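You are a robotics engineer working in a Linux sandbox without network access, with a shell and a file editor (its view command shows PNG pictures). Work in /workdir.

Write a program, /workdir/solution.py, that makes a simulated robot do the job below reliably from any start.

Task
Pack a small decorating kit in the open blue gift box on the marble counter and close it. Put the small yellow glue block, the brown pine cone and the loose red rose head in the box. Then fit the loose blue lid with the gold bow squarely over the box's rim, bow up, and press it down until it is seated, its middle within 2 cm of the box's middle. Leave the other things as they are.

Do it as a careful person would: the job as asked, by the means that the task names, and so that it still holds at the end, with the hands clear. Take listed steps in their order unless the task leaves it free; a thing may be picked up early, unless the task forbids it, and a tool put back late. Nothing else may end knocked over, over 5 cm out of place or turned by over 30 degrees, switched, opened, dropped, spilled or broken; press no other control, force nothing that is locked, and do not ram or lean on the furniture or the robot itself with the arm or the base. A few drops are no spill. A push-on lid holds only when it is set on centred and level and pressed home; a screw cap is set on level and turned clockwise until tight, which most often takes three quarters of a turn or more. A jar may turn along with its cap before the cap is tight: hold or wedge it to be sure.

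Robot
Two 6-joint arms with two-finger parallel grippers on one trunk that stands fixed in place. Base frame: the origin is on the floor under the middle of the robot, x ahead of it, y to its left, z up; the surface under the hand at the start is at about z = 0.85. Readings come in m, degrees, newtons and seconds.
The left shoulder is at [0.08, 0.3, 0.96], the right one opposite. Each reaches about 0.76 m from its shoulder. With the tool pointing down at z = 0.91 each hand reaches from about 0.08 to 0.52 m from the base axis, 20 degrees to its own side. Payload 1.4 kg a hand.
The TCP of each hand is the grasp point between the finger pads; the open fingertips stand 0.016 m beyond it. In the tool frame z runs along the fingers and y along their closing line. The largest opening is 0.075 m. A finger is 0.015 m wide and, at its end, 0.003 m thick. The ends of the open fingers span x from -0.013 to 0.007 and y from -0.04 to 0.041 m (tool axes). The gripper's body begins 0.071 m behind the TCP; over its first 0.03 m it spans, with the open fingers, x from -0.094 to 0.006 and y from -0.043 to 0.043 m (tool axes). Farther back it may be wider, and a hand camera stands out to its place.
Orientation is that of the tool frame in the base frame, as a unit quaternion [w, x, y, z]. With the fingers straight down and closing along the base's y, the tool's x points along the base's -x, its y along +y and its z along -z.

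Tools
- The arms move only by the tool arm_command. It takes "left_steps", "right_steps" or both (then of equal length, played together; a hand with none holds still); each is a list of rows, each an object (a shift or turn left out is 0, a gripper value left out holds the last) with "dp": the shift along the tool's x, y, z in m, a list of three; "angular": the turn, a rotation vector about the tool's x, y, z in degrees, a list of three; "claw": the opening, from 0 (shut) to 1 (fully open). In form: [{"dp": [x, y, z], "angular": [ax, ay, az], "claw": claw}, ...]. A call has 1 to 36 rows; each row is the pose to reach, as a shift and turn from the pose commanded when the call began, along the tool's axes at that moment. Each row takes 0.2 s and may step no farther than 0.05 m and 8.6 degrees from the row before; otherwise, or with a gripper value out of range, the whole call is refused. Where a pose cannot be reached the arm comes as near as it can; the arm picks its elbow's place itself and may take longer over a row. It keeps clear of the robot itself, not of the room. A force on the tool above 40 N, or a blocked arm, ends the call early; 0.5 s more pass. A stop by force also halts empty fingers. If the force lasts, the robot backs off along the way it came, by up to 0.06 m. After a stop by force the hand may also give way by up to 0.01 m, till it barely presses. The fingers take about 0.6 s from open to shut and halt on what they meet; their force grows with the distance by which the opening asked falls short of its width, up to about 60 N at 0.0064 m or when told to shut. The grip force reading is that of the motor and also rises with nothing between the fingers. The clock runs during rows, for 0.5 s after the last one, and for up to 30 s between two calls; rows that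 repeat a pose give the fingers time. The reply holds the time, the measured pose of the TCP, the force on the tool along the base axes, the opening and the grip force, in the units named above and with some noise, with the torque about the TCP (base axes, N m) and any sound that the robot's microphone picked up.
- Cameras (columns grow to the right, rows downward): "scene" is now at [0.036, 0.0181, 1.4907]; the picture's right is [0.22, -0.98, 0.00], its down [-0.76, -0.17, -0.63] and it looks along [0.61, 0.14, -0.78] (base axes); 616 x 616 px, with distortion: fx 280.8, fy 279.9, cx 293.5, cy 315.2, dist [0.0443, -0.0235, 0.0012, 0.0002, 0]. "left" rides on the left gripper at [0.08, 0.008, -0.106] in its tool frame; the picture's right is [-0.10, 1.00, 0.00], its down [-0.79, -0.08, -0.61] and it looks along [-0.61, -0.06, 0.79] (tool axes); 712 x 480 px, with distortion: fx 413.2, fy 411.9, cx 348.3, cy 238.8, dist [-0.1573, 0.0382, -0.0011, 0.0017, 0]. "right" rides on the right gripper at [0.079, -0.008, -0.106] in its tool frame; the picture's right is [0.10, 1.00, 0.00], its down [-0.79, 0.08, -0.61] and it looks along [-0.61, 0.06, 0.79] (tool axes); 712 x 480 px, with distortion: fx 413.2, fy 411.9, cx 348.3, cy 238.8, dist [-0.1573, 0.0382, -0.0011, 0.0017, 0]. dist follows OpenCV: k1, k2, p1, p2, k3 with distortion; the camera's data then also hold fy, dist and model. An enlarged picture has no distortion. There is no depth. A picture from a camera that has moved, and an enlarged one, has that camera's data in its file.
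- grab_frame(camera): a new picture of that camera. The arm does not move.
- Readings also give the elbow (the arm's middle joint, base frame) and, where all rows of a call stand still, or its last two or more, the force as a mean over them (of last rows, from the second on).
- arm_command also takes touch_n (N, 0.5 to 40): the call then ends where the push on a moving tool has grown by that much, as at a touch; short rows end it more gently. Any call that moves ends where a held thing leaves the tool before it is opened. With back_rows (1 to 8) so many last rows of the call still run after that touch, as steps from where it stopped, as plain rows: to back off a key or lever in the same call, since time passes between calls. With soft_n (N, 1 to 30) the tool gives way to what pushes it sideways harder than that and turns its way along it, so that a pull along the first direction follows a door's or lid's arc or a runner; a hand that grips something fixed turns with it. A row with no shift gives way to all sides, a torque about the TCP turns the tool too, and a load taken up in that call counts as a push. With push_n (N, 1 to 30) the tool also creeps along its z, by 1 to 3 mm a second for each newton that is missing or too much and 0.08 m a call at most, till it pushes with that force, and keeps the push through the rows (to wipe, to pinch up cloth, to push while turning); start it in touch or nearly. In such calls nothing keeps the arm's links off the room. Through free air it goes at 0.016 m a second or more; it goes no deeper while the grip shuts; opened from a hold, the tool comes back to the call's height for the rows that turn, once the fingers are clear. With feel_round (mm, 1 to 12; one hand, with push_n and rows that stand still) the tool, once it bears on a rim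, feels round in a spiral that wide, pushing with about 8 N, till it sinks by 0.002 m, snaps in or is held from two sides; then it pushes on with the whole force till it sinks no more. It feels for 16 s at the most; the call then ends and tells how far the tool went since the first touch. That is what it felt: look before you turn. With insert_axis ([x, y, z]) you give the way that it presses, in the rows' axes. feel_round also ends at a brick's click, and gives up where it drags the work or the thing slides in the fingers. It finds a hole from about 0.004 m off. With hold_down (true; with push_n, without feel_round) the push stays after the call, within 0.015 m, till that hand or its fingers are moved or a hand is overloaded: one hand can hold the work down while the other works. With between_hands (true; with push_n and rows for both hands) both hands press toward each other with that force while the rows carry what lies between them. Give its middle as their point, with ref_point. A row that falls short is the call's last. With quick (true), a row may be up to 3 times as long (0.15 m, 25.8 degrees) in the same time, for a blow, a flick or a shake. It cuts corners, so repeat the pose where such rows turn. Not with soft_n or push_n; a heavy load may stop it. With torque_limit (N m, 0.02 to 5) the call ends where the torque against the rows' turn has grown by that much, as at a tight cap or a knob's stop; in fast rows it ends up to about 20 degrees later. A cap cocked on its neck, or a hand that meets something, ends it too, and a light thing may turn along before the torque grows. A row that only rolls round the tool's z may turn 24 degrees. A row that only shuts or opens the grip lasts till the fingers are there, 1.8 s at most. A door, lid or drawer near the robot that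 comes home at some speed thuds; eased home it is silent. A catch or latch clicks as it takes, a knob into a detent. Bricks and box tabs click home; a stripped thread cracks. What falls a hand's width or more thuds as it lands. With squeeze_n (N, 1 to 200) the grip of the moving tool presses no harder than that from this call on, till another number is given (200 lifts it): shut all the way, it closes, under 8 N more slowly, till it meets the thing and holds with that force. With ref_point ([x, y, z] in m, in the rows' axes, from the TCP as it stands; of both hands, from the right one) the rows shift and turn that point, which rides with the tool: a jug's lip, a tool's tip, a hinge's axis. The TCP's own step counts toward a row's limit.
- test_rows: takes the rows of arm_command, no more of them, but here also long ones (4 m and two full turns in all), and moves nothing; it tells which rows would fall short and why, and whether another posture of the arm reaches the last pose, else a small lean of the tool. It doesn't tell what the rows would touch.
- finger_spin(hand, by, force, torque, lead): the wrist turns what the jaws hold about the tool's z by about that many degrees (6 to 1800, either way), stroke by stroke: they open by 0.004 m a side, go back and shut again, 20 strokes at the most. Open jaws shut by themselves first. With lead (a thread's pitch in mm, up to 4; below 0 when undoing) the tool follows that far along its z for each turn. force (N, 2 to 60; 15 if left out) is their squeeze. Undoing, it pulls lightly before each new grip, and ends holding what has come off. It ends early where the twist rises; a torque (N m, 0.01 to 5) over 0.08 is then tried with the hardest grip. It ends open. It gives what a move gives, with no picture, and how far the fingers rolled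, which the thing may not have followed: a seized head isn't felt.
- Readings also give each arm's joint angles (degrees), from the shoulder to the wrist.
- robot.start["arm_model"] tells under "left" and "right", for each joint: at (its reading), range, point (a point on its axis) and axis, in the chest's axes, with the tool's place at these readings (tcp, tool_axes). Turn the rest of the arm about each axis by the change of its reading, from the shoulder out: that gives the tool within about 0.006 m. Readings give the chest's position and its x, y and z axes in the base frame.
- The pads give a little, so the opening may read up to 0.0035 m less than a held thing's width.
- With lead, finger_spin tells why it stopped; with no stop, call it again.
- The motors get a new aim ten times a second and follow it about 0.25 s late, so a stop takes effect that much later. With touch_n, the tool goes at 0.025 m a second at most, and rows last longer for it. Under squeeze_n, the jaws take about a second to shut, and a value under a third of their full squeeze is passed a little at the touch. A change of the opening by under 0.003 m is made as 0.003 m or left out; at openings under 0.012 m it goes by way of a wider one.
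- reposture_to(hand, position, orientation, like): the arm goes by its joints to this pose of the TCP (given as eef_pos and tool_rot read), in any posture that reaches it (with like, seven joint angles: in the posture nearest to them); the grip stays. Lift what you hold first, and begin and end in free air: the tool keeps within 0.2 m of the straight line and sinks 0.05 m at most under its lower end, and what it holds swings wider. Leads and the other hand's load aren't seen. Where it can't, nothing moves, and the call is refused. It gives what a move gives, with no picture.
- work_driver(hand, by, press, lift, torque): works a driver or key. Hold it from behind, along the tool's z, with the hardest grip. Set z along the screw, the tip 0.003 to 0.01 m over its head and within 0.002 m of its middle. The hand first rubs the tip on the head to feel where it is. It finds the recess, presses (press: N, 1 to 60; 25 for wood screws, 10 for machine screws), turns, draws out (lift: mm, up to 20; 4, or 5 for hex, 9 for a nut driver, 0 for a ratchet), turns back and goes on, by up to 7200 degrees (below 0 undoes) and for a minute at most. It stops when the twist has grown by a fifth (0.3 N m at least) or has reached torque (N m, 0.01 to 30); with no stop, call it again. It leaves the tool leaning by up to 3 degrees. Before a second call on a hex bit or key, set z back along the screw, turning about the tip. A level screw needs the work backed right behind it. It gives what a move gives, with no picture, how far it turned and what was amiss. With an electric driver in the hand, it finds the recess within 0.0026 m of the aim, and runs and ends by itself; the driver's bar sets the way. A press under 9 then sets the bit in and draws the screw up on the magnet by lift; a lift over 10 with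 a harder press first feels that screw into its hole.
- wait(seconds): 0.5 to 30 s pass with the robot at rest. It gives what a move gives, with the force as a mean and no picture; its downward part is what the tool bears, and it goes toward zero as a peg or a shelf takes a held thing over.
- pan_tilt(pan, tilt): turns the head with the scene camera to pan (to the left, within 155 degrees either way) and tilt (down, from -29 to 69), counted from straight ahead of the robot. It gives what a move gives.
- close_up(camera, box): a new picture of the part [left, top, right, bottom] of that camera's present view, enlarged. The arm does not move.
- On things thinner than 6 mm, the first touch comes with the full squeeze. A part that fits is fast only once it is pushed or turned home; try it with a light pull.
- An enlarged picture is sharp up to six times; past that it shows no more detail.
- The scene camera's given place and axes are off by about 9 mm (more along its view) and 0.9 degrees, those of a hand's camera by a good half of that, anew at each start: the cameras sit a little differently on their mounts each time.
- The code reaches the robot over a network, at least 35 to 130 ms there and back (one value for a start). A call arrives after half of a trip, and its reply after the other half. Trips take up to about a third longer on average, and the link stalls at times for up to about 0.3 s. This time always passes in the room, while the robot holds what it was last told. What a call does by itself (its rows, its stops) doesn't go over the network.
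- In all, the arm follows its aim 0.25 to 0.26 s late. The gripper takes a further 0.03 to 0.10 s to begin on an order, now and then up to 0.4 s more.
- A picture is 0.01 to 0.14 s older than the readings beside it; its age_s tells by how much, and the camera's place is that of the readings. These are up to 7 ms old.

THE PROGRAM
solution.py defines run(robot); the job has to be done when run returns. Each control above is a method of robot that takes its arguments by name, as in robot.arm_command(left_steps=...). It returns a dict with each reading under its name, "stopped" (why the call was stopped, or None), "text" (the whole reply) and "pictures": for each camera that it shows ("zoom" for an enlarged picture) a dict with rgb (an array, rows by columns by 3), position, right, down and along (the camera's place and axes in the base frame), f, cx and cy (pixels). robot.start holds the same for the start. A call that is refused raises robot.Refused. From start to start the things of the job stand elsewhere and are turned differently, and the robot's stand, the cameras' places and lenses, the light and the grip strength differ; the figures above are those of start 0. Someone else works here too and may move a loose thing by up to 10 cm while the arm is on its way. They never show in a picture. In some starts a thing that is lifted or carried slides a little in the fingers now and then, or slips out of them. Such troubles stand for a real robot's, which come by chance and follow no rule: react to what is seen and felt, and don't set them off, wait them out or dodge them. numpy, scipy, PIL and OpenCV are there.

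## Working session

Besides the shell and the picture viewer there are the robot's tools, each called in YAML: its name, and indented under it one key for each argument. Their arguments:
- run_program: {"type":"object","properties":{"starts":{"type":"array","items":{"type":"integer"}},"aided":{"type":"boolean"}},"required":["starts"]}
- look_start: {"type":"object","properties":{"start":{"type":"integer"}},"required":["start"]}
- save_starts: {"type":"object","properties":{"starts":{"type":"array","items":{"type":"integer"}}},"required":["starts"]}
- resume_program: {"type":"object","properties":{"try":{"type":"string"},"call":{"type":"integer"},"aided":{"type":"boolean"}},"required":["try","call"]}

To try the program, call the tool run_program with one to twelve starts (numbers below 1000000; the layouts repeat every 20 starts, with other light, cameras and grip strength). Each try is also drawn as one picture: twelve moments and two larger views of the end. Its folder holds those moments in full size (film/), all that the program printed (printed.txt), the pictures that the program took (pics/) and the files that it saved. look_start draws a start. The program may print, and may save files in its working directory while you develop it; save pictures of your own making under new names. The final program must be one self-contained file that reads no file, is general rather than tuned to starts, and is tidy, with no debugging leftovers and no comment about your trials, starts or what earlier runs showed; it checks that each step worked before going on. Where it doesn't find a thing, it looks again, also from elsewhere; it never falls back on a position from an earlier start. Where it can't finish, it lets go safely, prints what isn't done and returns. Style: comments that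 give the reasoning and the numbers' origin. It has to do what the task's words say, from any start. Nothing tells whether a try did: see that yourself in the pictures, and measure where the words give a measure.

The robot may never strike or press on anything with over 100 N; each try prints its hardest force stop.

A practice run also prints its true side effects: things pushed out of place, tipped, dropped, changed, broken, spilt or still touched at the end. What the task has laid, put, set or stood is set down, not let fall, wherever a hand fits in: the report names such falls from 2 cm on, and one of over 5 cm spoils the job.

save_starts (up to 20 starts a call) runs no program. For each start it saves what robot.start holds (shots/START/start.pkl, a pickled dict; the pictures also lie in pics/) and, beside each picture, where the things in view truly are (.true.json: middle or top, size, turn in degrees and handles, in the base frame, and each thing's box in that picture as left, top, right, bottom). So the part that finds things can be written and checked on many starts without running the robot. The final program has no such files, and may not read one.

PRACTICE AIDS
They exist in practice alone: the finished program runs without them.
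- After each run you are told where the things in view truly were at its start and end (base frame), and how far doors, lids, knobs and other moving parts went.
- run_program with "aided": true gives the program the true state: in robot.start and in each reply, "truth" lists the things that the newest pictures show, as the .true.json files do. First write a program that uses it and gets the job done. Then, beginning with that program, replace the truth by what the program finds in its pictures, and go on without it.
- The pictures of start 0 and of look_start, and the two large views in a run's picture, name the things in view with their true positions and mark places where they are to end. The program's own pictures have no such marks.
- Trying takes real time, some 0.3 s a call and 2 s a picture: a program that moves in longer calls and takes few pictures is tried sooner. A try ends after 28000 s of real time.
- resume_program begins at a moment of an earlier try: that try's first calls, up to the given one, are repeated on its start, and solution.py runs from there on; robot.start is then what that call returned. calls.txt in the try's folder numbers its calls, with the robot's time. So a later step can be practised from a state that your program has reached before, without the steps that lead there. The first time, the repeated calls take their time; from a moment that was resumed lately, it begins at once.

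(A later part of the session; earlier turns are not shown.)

View /workdir/m0.png

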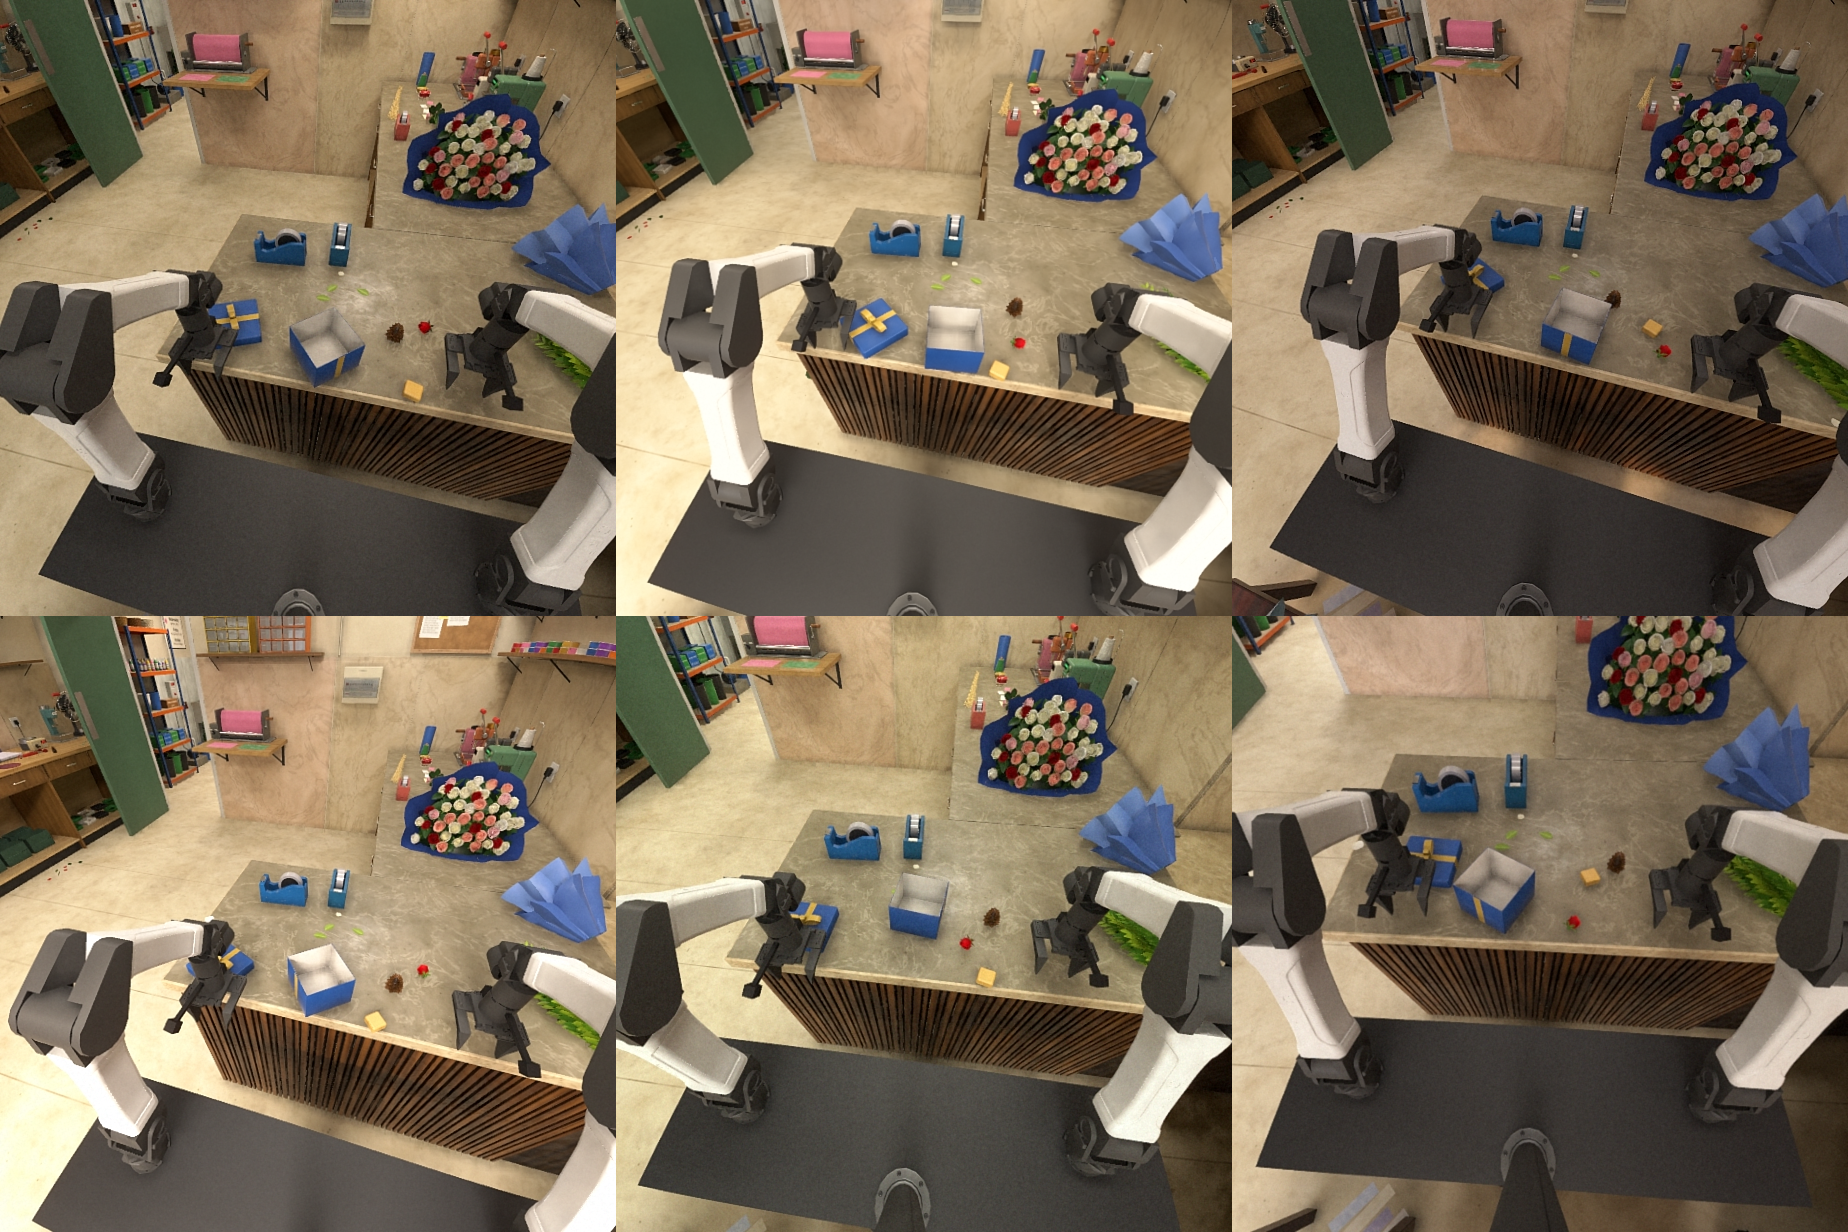

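View /workdir/m6.png

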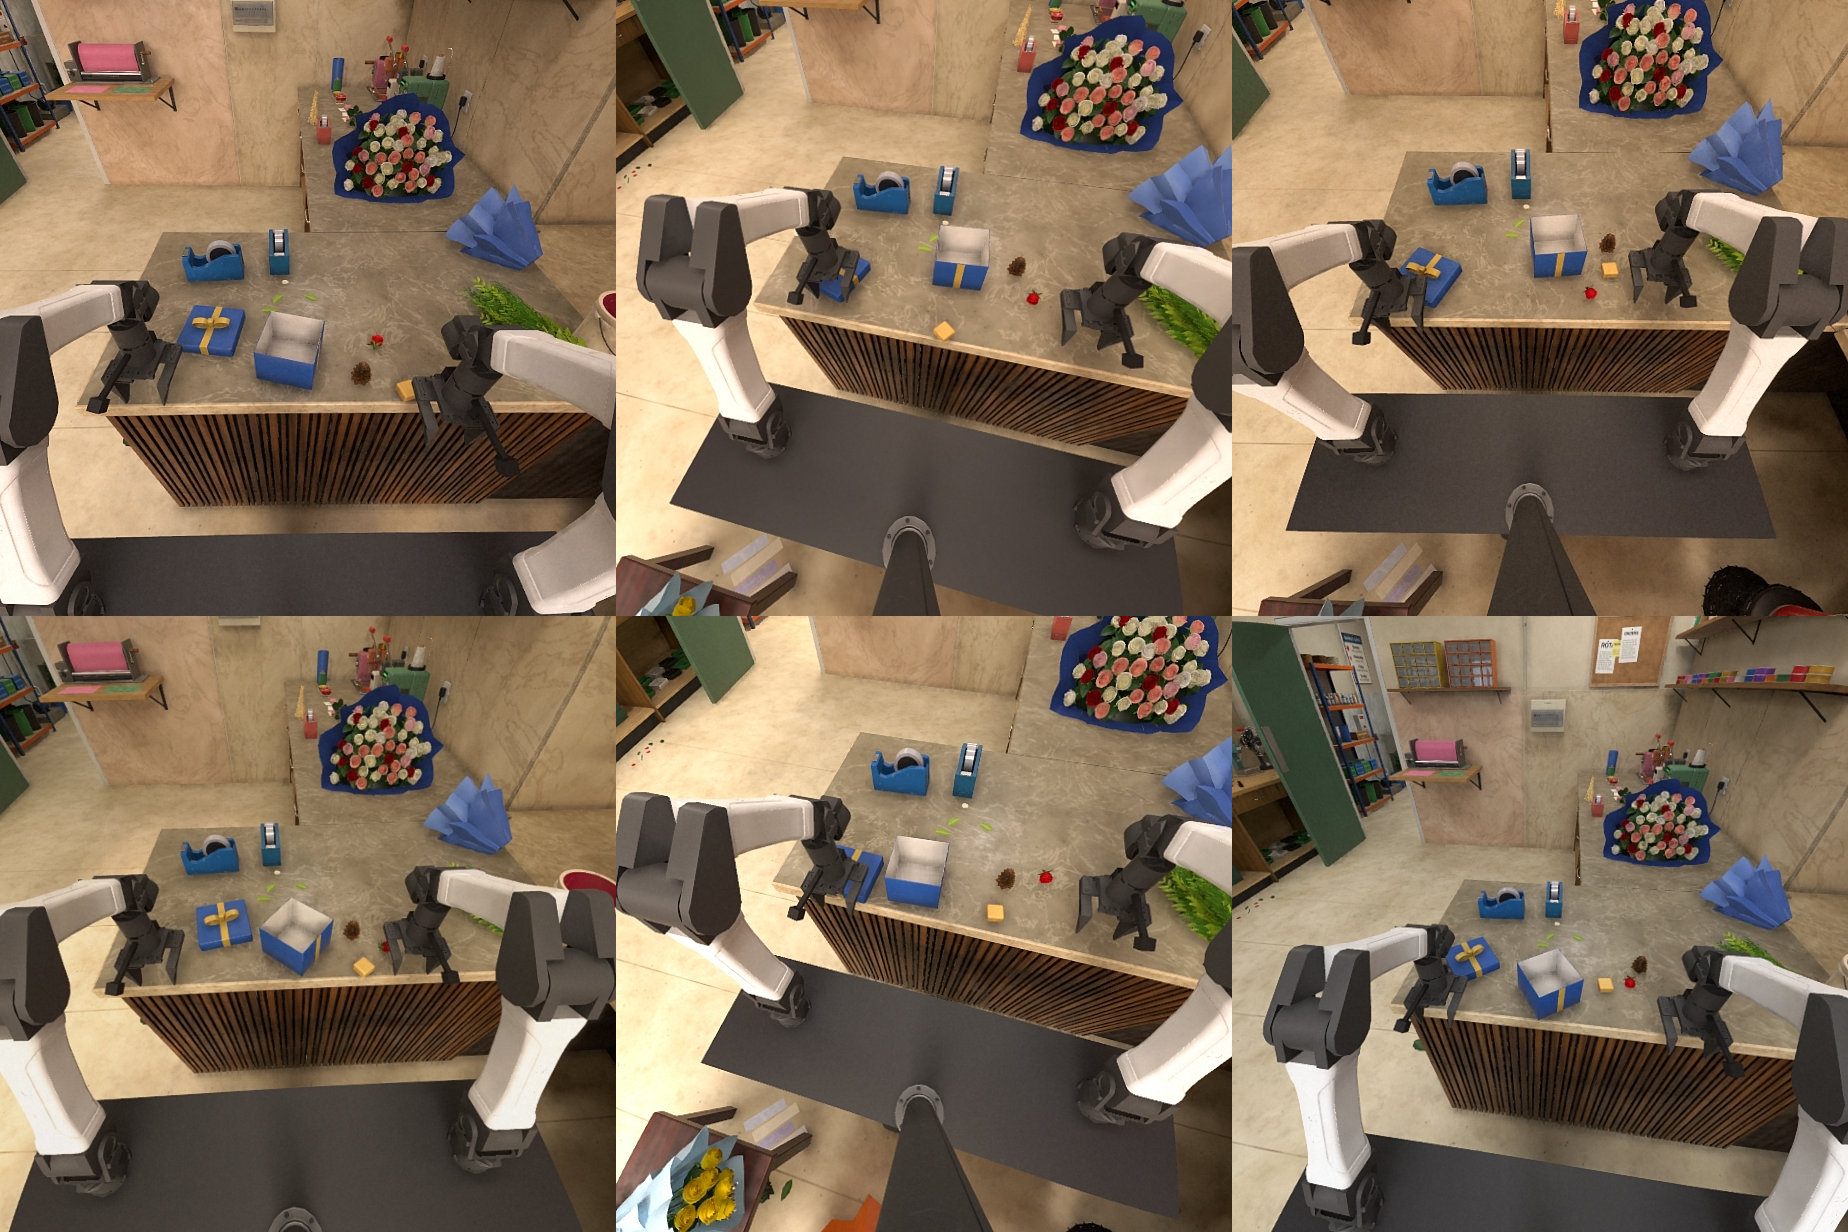

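```bash
mkdir -p /workdir/src /workdir/tmp; cd /workdir; cat > solution.py <<'EOF'
import numpy as np, pickle, os, sys, time
from scipy.spatial.transform import Rotation as Rot
def pose(r,h):
    q=r[h+'_tool_rot']; return np.array(r[h+'_eef_pos']), Rot.from_quat([q[1],q[2],q[3],q[0]]).as_matrix()
def proj(p,P):
    d=np.array(P)-p['position']; z=d@p['along']
    return p['cx']+p['f']*(d@p['right'])/z, p['cy']+p['f']*(d@p['down'])/z
def rows(r,h,P,R,claw=None,n=None):
    p0,R0=pose(r,h)
    dp=R0.T@(np.array(P)-p0); a=Rot.from_matrix(R0.T@R).as_rotvec(degrees=True)
    n=n or max(2,int(max(np.linalg.norm(dp)/0.025,np.linalg.norm(a)/6))+1)
    out=[]
    for i in range(1,n+1):
        row={'dp':list(dp*i/n),'angular':list(a*i/n)}
        if claw is not None: row['claw']=claw
        out.append(row)
    return out
D=np.diag([-1.,1,-1])
def run(robot):
    print(os.getcwd(), sys.version, os.listdir('.'))
    r=robot.start
    print(r.get('truth'))
    def zoom(P,w):
        pic=robot.grab_frame(camera='scene')['pictures']['scene']
        u,v=proj(pic,P)
        z=robot.close_up(camera='scene',box=[int(u-w),int(v-w),int(u+w),int(v+w)])
        print({k:(v if k!='rgb' else v.shape) for k,v in z['pictures']['zoom'].items()}, list(z.keys()))
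    zoom([0.39,-0.3,0.97],75)
    r=robot.arm_command(left_steps=rows(r,'left',[0.31,0.3,1.03],D,n=8),right_steps=rows(r,'right',[0.39,-0.3,1.03],D,n=8))
    print(r['text']); print(r['pictures'].keys())
    r=robot.arm_command(left_steps=rows(r,'left',[0.25,0.45,1.03],D,n=8),right_steps=rows(r,'right',[0.42,-0.25,0.98],D,n=8))
    print(r['text'])
    zoom([0.483,0.289,0.876],50)
    zoom([0.434,0.029,0.9],50)
    r=robot.arm_command(left_steps=rows(r,'left',[0.42,0.29,0.96],D,n=10))
    print(r['text'])
    robot.grab_frame(camera='left'); robot.grab_frame(camera='right')
    z=robot.close_up(camera='left',box=[200,150,500,400])
    print({k:(v if k!='rgb' else v.shape) for k,v in z['pictures']['zoom'].items()}, list(z.keys()))
    # side view of the right gripper
    R=Rot.from_euler('z',90,degrees=True).as_matrix()@D
    r=robot.arm_command(right_steps=rows(r,'right',[0.35,-0.1,1.1],R))
    print(r['text'])
    R=Rot.from_euler('y',-45,degrees=True).as_matrix()@R
    r=robot.arm_command(right_steps=rows(r,'right',[0.45,-0.1,1.1],R))
    print(r['text'])
    zoom([0.4,-0.1,1.15],110)
    t=robot.test_rows(right_steps=[{'dp':[0,0,0.4]}])
    print(t)
EOF
```

```text
(no output)
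```

run_program:
  starts: [0]
  aided: true

```text
start 0: the program ran to its end; ended at 13 s after 17 calls; force stops 0; side effects: none; picture: runs/002_start0/film.png
truly, at the start (base frame, m): glue block middle [0.378, -0.189, 0.861], turned -106.0 degrees; gift box middle [0.434, 0.029, 0.898], turned -51.0 degrees; pine cone middle [0.533, -0.15, 0.878], turned 80.0 degrees; rose head middle [0.575, -0.233, 0.867], turned 114.0 degrees; box lid middle [0.483, 0.289, 0.876], turned 22.0 degrees; fern bunch middle [0.52, -0.582, 0.894], turned -90.0 degrees; rose petal middle [0.622, 0.453, 0.852], turned -100.0 degrees; fallen leaf middle [0.691, -0.059, 0.852], turned 60.0 degrees; fallen leaf middle [0.639, 0.057, 0.852], turned -90.0 degrees; fallen leaf middle [0.69, 0.035, 0.852], turned -40.0 degrees
truly, at the end (base frame, m): glue block middle [0.378, -0.189, 0.861], turned -106.0 degrees; gift box middle [0.434, 0.029, 0.898], turned -51.0 degrees; pine cone middle [0.533, -0.15, 0.878], turned 80.0 degrees; rose head middle [0.575, -0.233, 0.867], turned 114.0 degrees; box lid middle [0.483, 0.289, 0.876], turned 22.0 degrees; rose petal middle [0.622, 0.453, 0.852], turned -100.0 degrees; fallen leaf middle [0.639, 0.057, 0.852], turned -90.0 degrees; fallen leaf middle [0.691, -0.059, 0.852], turned 60.0 degrees; fallen leaf middle [0.69, 0.035, 0.852], turned -40.0 degrees; blue tape dispenser roll middle [0.806, 0.205, 0.921], turned to -0.0 degrees (shut 0.0, open 360.0); tape dispenser middle [0.804, 0.228, 0.893], turned -86.0 degrees; rose petal middle [0.763, 0.016, 0.851], turned -30.0 degrees
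truly, parts that move: blue tape dispenser roll turns from 0 (shut) to 360 (open) degrees: -0 at the start, -0 to -0 on the way, -0 at the end
]]
head pan, tilt: [12.5, 51.1]
{'position': array([0.036 , 0.0181, 1.4907]), 'right': array([ 0.2159, -0.9764,  0.    ]), 'down': array([-0.7598, -0.168 , -0.6281]), 'along': array([ 0.6133,  0.1356, -0.7781]), 'f': 788.8, 'cx': -7.9, 'cy': 380.8, 'age_s': 0.038, 'rgb': (616, 616, 3)} ['stopped', 'text', '2.81 times; it has an f, cx and cy of its own', 'truth', 'pictures']
{'stopped': None, 'text': 'right hand would fall short: row 1 (row 1: the arm is stretched; short by 0.031 m and 0.0 degrees; no clear posture reaches the last pose from here; it does with the tool turned by [15.0, -21.0, 15.0] degrees about the base axes)', 'right hand would fall short': 'row 1 (row 1: the arm is stretched; short by 0.031 m and 0.0 degrees; no clear posture reaches the last pose from here; it does with the tool turned by [15.0, -21.0, 15.0] degrees about the base axes)', 'truth': [{'name': 'glue block', 'centre': [0.378, -0.189, 0.861], 'size': [0.04, 0.04, 0.022], 'yaw': -106.0, 'tilt': 0, 'foot_top_z': [0.85, 0.872]}, {'name': 'gift box', 'centre': [0.434, 0.029, 0.898], 'size': [0.131, 0.131, 0.097], 'yaw': -51.0, 'tilt': 0, 'foot_top_z': [0.85, 0.947]}, {'name': 'pine cone', 'centre': [0.533, -0.15, 0.878], 'size': [0.044, 0.044, 0.056], 'yaw': 80.0, 'tilt': 0, 'foot_top_z': [0.85, 0.906]}, {'name': 'rose head', 'centre': [0.575, -0.233, 0.867], 'size': [0.039, 0.04, 0.035], 'yaw': 114.0, 'tilt': 0, 'foot_top_z': [0.85, 0.885]}, {'name': 'box lid', 'centre': [0.483, 0.289, 0.876], 'size': [0.139, 0.139, 0.052], 'yaw': 22.0, 'tilt': 0, 'foot_top_z': [0.85, 0.902]}, {'name': 'fallen leaf', 'centre': [0.639, 0.057, 0.852], 'size': [0.045, 0.027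, 0.004], 'yaw': -90.0, 'tilt': 0, 'foot_top_z': [0.85, 0.854]}, {'name': 'fallen leaf', 'centre': [0.691, -0.059, 0.852], 'size': [0.045, 0.027, 0.004], 'yaw': 60.0, 'tilt': 0, 'foot_top_z': [0.85, 0.854]}, {'name': 'fallen leaf', 'centre': [0.69, 0.035, 0.852], 'size': [0.045, 0.027, 0.004], 'yaw': -40.0, 'tilt': 0, 'foot_top_z': [0.85, 0.854]}, {'name': 'blue tape dispenser roll', 'centre': [0.806, 0.205, 0.921], 'moves': 'turns', 'axis': [1.0, 0.07, 0.0], 'pivot': [0.806, 0.205, 0.921], 'now': -0.0, 'shut_open': [0.0, 360.0]}, {'name': 'tape dispenser', 'centre': [0.804, 0.228, 0.893], 'size': [0.17, 0.068, 0.087], 'yaw': -86.0, 'tilt': 0, 'foot_top_z': [0.85, 0.937]}, {'name': 'rose petal', 'centre': [0.763, 0.016, 0.851], 'size': [0.02, 0.021, 0.002], 'yaw': -30.0, 'tilt': 0, 'foot_top_z': [0.85, 0.852]}], 'pictures': {}}
```

```bash
cd /workdir; ls runs/002_start0 runs/002_start0/*/; cut -c1-400 runs/002_start0/printed.txt | head -70; cat runs/002_start0/calls.txt
```

```text
runs/002_start0:
calls.txt
film
film.png
pics
printed.txt
solution.py

runs/002_start0/film/:
00_0s.png
01_0s.png
02_0s.png
03_5s.png
04_5s.png
05_5s.png
06_5s.png
07_12s.png
08_12s.png
09_12s.png
10_12s.png
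11_13s.png

runs/002_start0/pics/:
000_left.json
000_left.png
000_right.json
000_right.png
000_scene.json
000_scene.png
001_scene.json
001_scene.png
002_zoom.json
002_zoom.png
005_scene.json
005_scene.png
006_zoom.json
006_zoom.png
007_scene.json
007_scene.png
008_zoom.json
008_zoom.png
010_left.json
010_left.png
011_right.json
011_right.png
012_zoom.json
012_zoom.png
016_scene.json
016_scene.png
017_zoom.json
017_zoom.png
/workdir/runs/002_start0 3.13.15 (main, Aug  5 2026, 12:25:43) [GCC 15.3.0] ['.link', 'solution.py', 'printed.txt', 'pics']
[{'name': 'glue block', 'centre': [0.378, -0.189, 0.861], 'size': [0.04, 0.04, 0.022], 'yaw': -106.0, 'tilt': 0, 'foot_top_z': [0.85, 0.872]}, {'name': 'gift box', 'centre': [0.434, 0.029, 0.898], 'size': [0.131, 0.131, 0.097], 'yaw': -51.0, 'tilt': 0, 'foot_top_z': [0.85, 0.947]}, {'name': 'pine cone', 'centre': [0.533, -0.15, 0.878], 'size': [0.044, 0.044, 0.056], 'yaw': 80.0, 'tilt': 0, 'foot_t
{'position': array([0.036 , 0.0181, 1.4907]), 'right': array([ 0.2159, -0.9764,  0.    ]), 'down': array([-0.7598, -0.168 , -0.6281]), 'along': array([ 0.6133,  0.1356, -0.7781]), 'f': 1165.4, 'cx': -455.9, 'cy': 87.7, 'age_s': 0.043, 'rgb': (616, 616, 3)} ['stopped', 'text', '4.15 times; it has an f, cx and cy of its own', 'truth', 'pictures']
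t: 2.4
left_eef_pos: [0.3088, 0.3008, 1.0298]
left_tool_rot: [0.003, 0.0, 1.0, 0.0]
left_force: [-4.7, 0.2, -3.9]
left_ft_torque: [0.06, -0.08, -0.02]
left_width: 0.075
left_gripper_force: 0.1
left_joint angles: [-0.2, 5.2, 0.0, 87.7, 86.8, 90.0, -0.1]
left_elbow: [0.1041, 0.2999, 1.2229]
right_eef_pos: [0.3911, -0.3012, 1.0086]
right_tool_rot: [-0.001, 0.0, 1.0, 0.002]
right_force: [-2.4, -0.8, -2.1]
right_ft_torque: [-0.02, -0.02, 0.01]
right_width: 0.075
right_gripper_force: 0.1
right_joint angles: [-0.3, 24.1, 0.0, 68.7, 87.3, 89.8, -0.3]
right_elbow: [0.1881, -0.3012, 1.2008]
right hand out of reach, approached as far as the arm can: row 8 (row 8: joint 4 at its end (1 is at the shoulder); short by 0.018 m and 0.0 degrees)
left joints allow a turn about the tool's z of: [120.0, -120.0]
right joints allow a turn about the tool's z of: [120.0, -120.0]
chest position: [-0.0, 0.0001, 0.96]
chest axes: [[1.0, 0.0, 0.0], [0.0, 1.0, 0.0], [0.0, 0.0, 1.0]]
head pan, tilt: [12.5, 51.1]
dict_keys([])
t: 4.5
left_eef_pos: [0.2507, 0.4499, 1.031]
left_tool_rot: [-0.003, -0.002, 1.0, 0.005]
left_force: [-4.2, -3.6, -3.6]
left_ft_torque: [0.04, 0.04, 0.06]
left_width: 0.075
left_gripper_force: 0.1
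left_joint angles: [-32.2, 2.3, 0.0, 90.6, 87.0, 90.6, -32.0]
left_elbow: [0.0859, 0.3161, 1.2241]
right_eef_pos: [0.4175, -0.2501, 0.9864]
right_tool_rot: [0.002, -0.001, 1.0, 0.0]
right_force: [-0.6, -0.6, 0.9]
right_ft_torque: [0.01, 0.1, 0.04]
right_width: 0.075
right_gripper_force: 0.0
right_joint angles: [7.1, 30.6, 0.0, 64.1, 85.1, 90.0, 6.9]
right_elbow: [0.213, -0.281, 1.187]
left joints allow a turn about the tool's z of: [80.0, -160.0]
right joints allow a turn about the tool's z of: [110.0, -130.0]
chest position: [-0.0, 0.0001, 0.96]
chest axes: [[1.0, 0.0, 0.0], [0.0, 1.0, 0.0], [0.0, 0.0, 1.0]]
head pan, tilt: [12.5, 51.1]
{'position': array([0.036 , 0.0181, 1.4907]), 'right': array([ 0.216 , -0.9764,  0.    ]), 'down': array([-0.7597, -0.1681, -0.6281]), 'along': array([ 0.6133,  0.1357, -0.7781]), 'f': 1726.7, 'cx': 678.0, 'cy': 309.1, 'age_s': 0.032, 'rgb': (616, 616, 3)} ['stopped', 'text', '6.15 times; it has an f, cx and cy of its own', 'truth', 'pictures']
{'position': array([0.036 , 0.0181, 1.4907]), 'right': array([ 0.216 , -0.9764,  0.    ]), 'down': array([-0.7598, -0.168 , -0.6281]), 'along': array([ 0.6133,  0.1357, -0.7781]), 'f': 1730.0, 'cx': 127.0, 'cy': 149.4, 'age_s': 0.049, 'rgb': (616, 616, 3)} ['stopped', 'text', '6.16 times; it has an f, cx and cy of its own', 'truth', 'pictures']
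t: 7.4
left_eef_pos: [0.419, 0.2886, 0.9627]
left_tool_rot: [0.007, 0.0, 1.0, -0.003]
left_force: [-4.2, 0.8, -0.6]
left_ft_torque: [0.0, -0.06, -0.03]
left_width: 0.075
left_gripper_force: 0.1
left_joint angles: [1.5, 29.0, 0.0, 71.9, 78.4, 89.7, 1.4]
left_elbow: [0.208, 0.2961, 1.1909]
right_eef_pos: [0.4175, -0.2502, 0.9863]
right_tool_rot: [0.002, -0.001, 1.0, 0.0]
right_force: [-2.8, -0.4, 0.3]
right_ft_torque: [0.02, 0.04, 0.08]
right_width: 0.075
right_gripper_force: 0.1
right_joint angles: [7.1, 30.7, 0.0, 64.0, 85.1, 90.0, 6.9]
right_elbow: [0.213, -0.281, 1.187]
left joints allow a turn about the tool's z of: [120.0, -120.0]
chest position: [-0.0, 0.0001, 0.96]
1 0.1 s grab_frame
2 0.2 s close_up
3 2.4 s arm_command
4 4.5 s arm_command
5 4.6 s grab_frame
6 4.6 s close_up
7 4.7 s grab_frame
8 4.8 s close_up
9 7.4 s arm_command
10 7.4 s grab_frame
11 7.5 s grab_frame
12 7.5 s close_up
13 8.7 s arm_command
14 12.3 s arm_command
15 12.3 s grab_frame
16 12.4 s close_up
17 12.5 s test_rows
```

View /workdir/runs/002_start0/film.png

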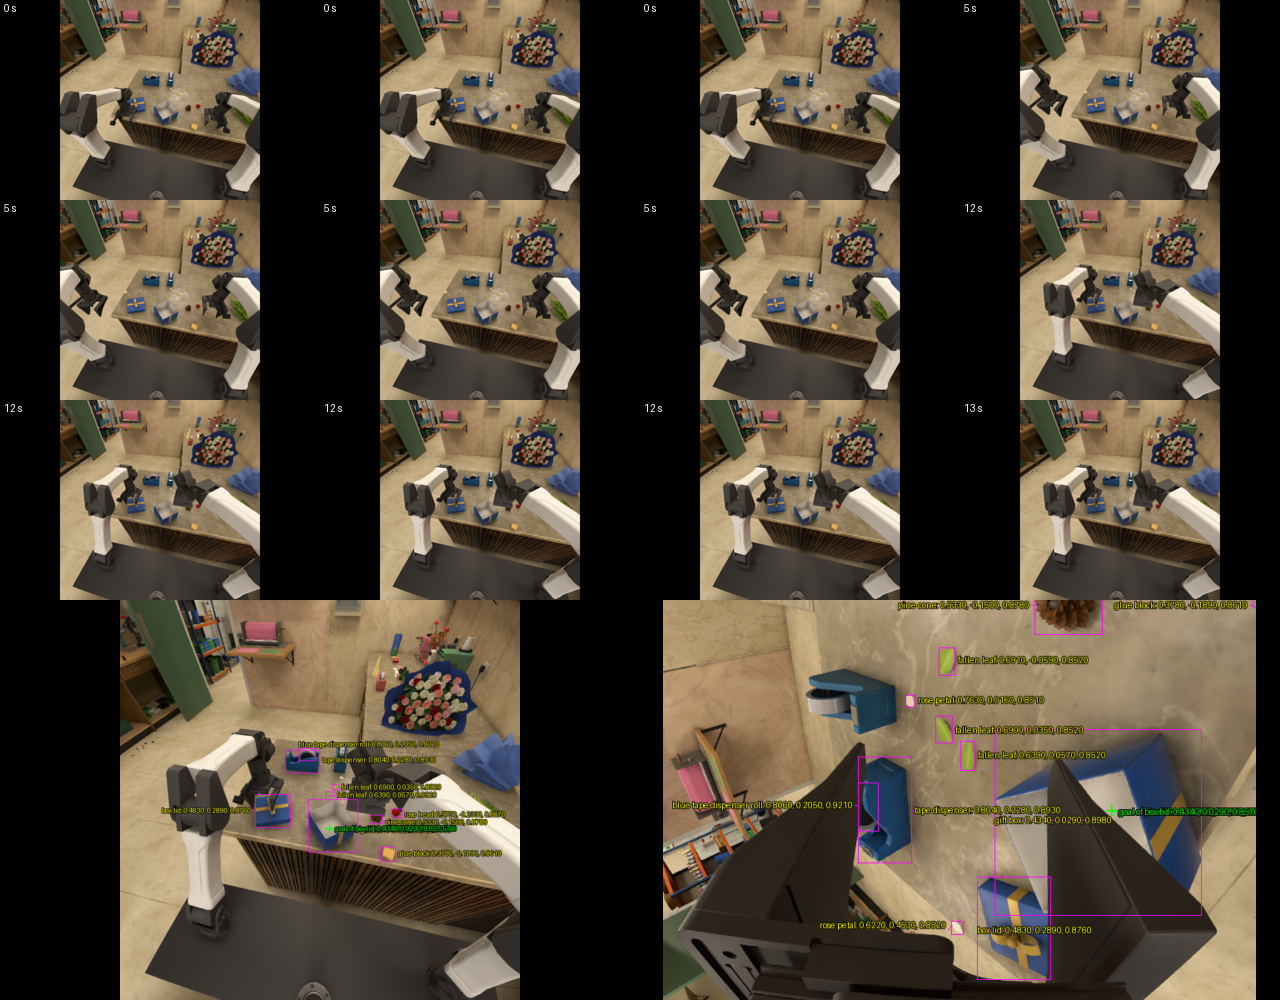

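```bash
cd /workdir; cat > mont.py <<'EOF'
import sys
from PIL import Image, ImageDraw
def mont(files,out,cols=3,scale=1.0):
    ims=[Image.open(f).convert('RGB') for f in files]
    w=max(i.width for i in ims);h=max(i.height for i in ims)
    rows=(len(ims)+cols-1)//cols
    M=Image.new('RGB',(w*cols,h*rows))
    for k,im in enumerate(ims):
        ImageDraw.Draw(im).text((4,4),'/'.join(files[k].split('/')[-3:]),fill=(255,0,255))
        M.paste(im,((k%cols)*w,(k//cols)*h))
    if scale!=1: M=M.resize((int(M.width*scale),int(M.height*scale)),Image.LANCZOS)
    M.save(out)
if __name__=='__main__':
    mont(sys.argv[3:],'/workdir/tmp/m.png',int(sys.argv[1]),float(sys.argv[2]))
EOF
cd runs/002_start0/pics; python3 /workdir/mont.py 3 0.9 002_zoom.png 006_zoom.png 008_zoom.png 010_left.png 012_zoom.png 017_zoom.png; cat 012_zoom.json
```

```text
{"position": [0.3382, 0.2971, 1.068], "right": [0.0987, 0.9951, -0.0057], "down": [0.7781, -0.0736, 0.6238], "along": [0.6203, -0.066, -0.7816], "f": 760.3, "cx": 353.3, "cy": 168.4, "age_s": 0.047}
```

View /workdir/tmp/m.png

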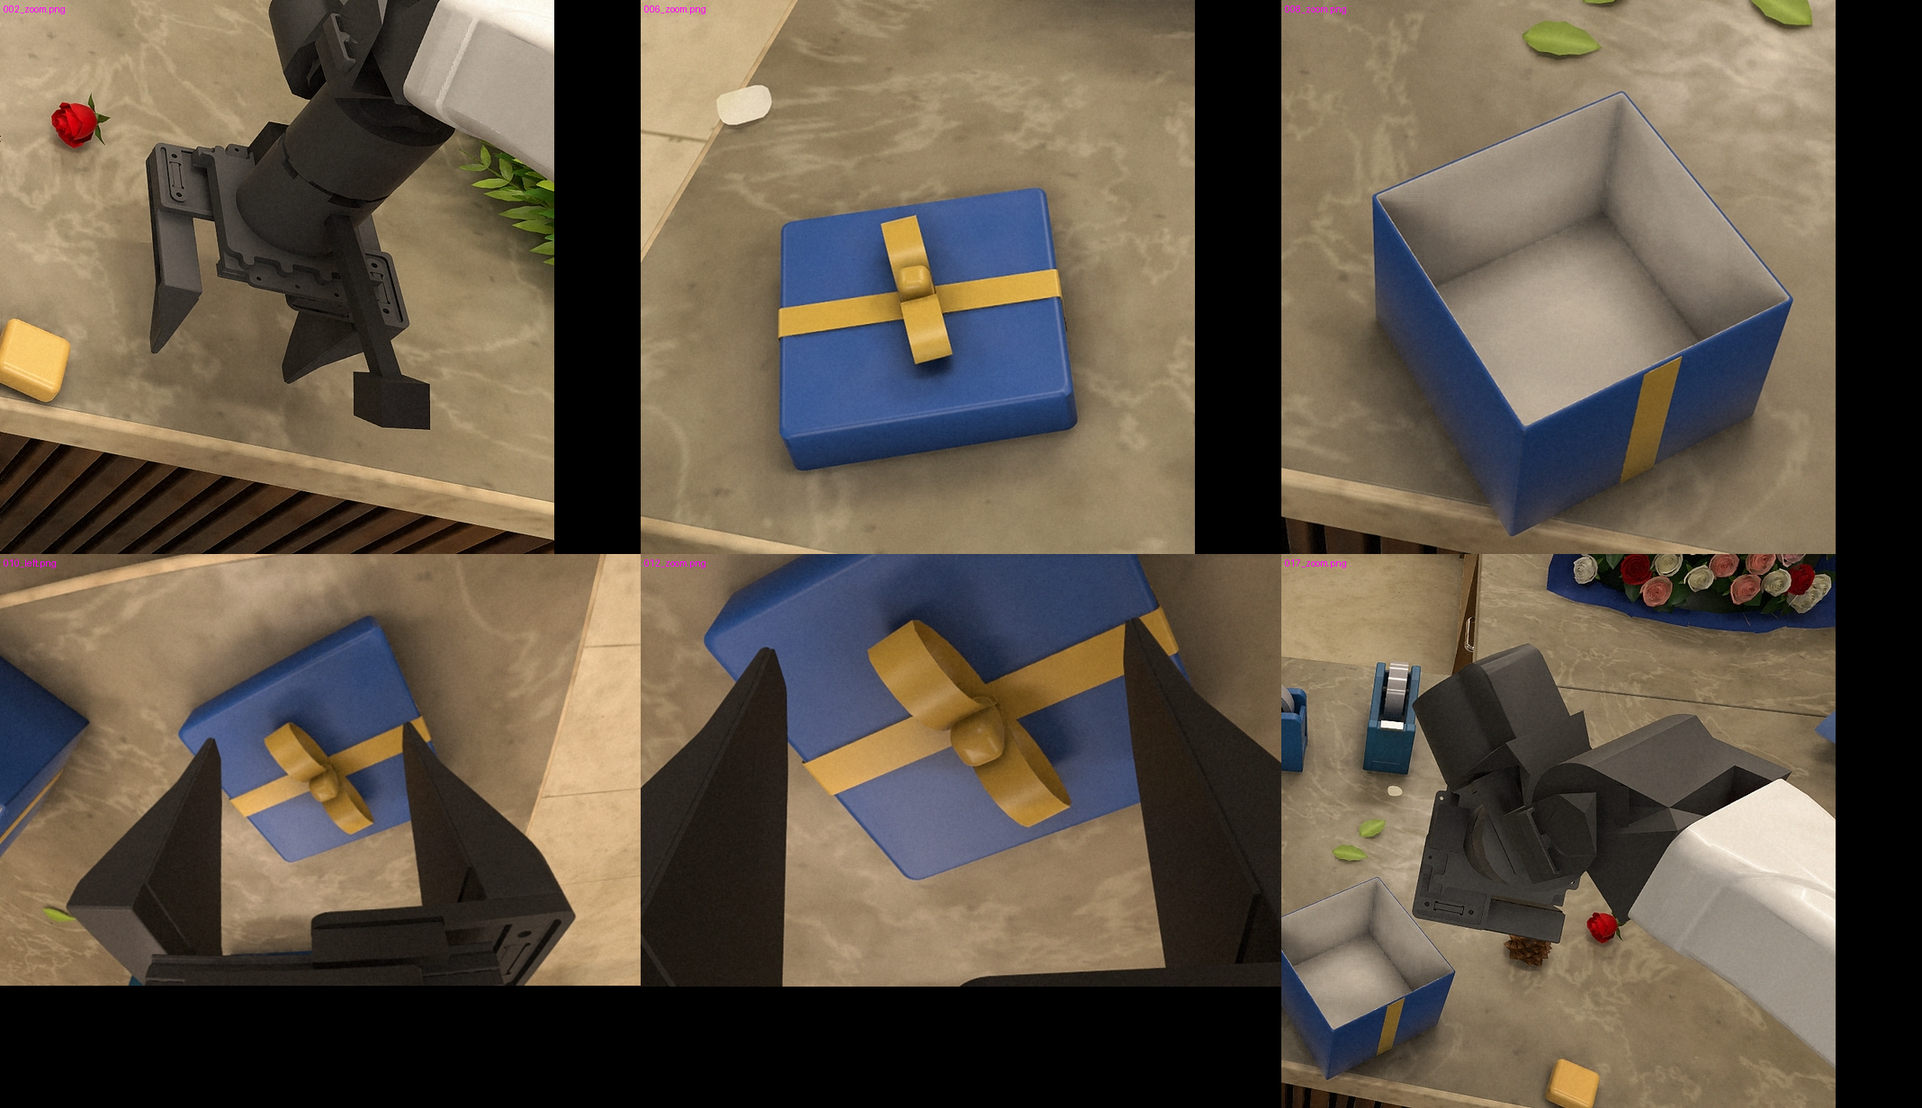

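```bash
cd /workdir; python3 -c "
from PIL import Image
a=Image.open('runs/002_start0/pics/006_zoom.png').crop((130,180,510,540)).resize((950,900),Image.BICUBIC)
b=Image.open('runs/002_start0/pics/008_zoom.png').crop((80,80,600,600)).resize((900,900),Image.BICUBIC)
M=Image.new('RGB',(1850,900));M.paste(a,(0,0));M.paste(b,(950,0));M.save('tmp/m.png')"
```

```text
(no output)
```

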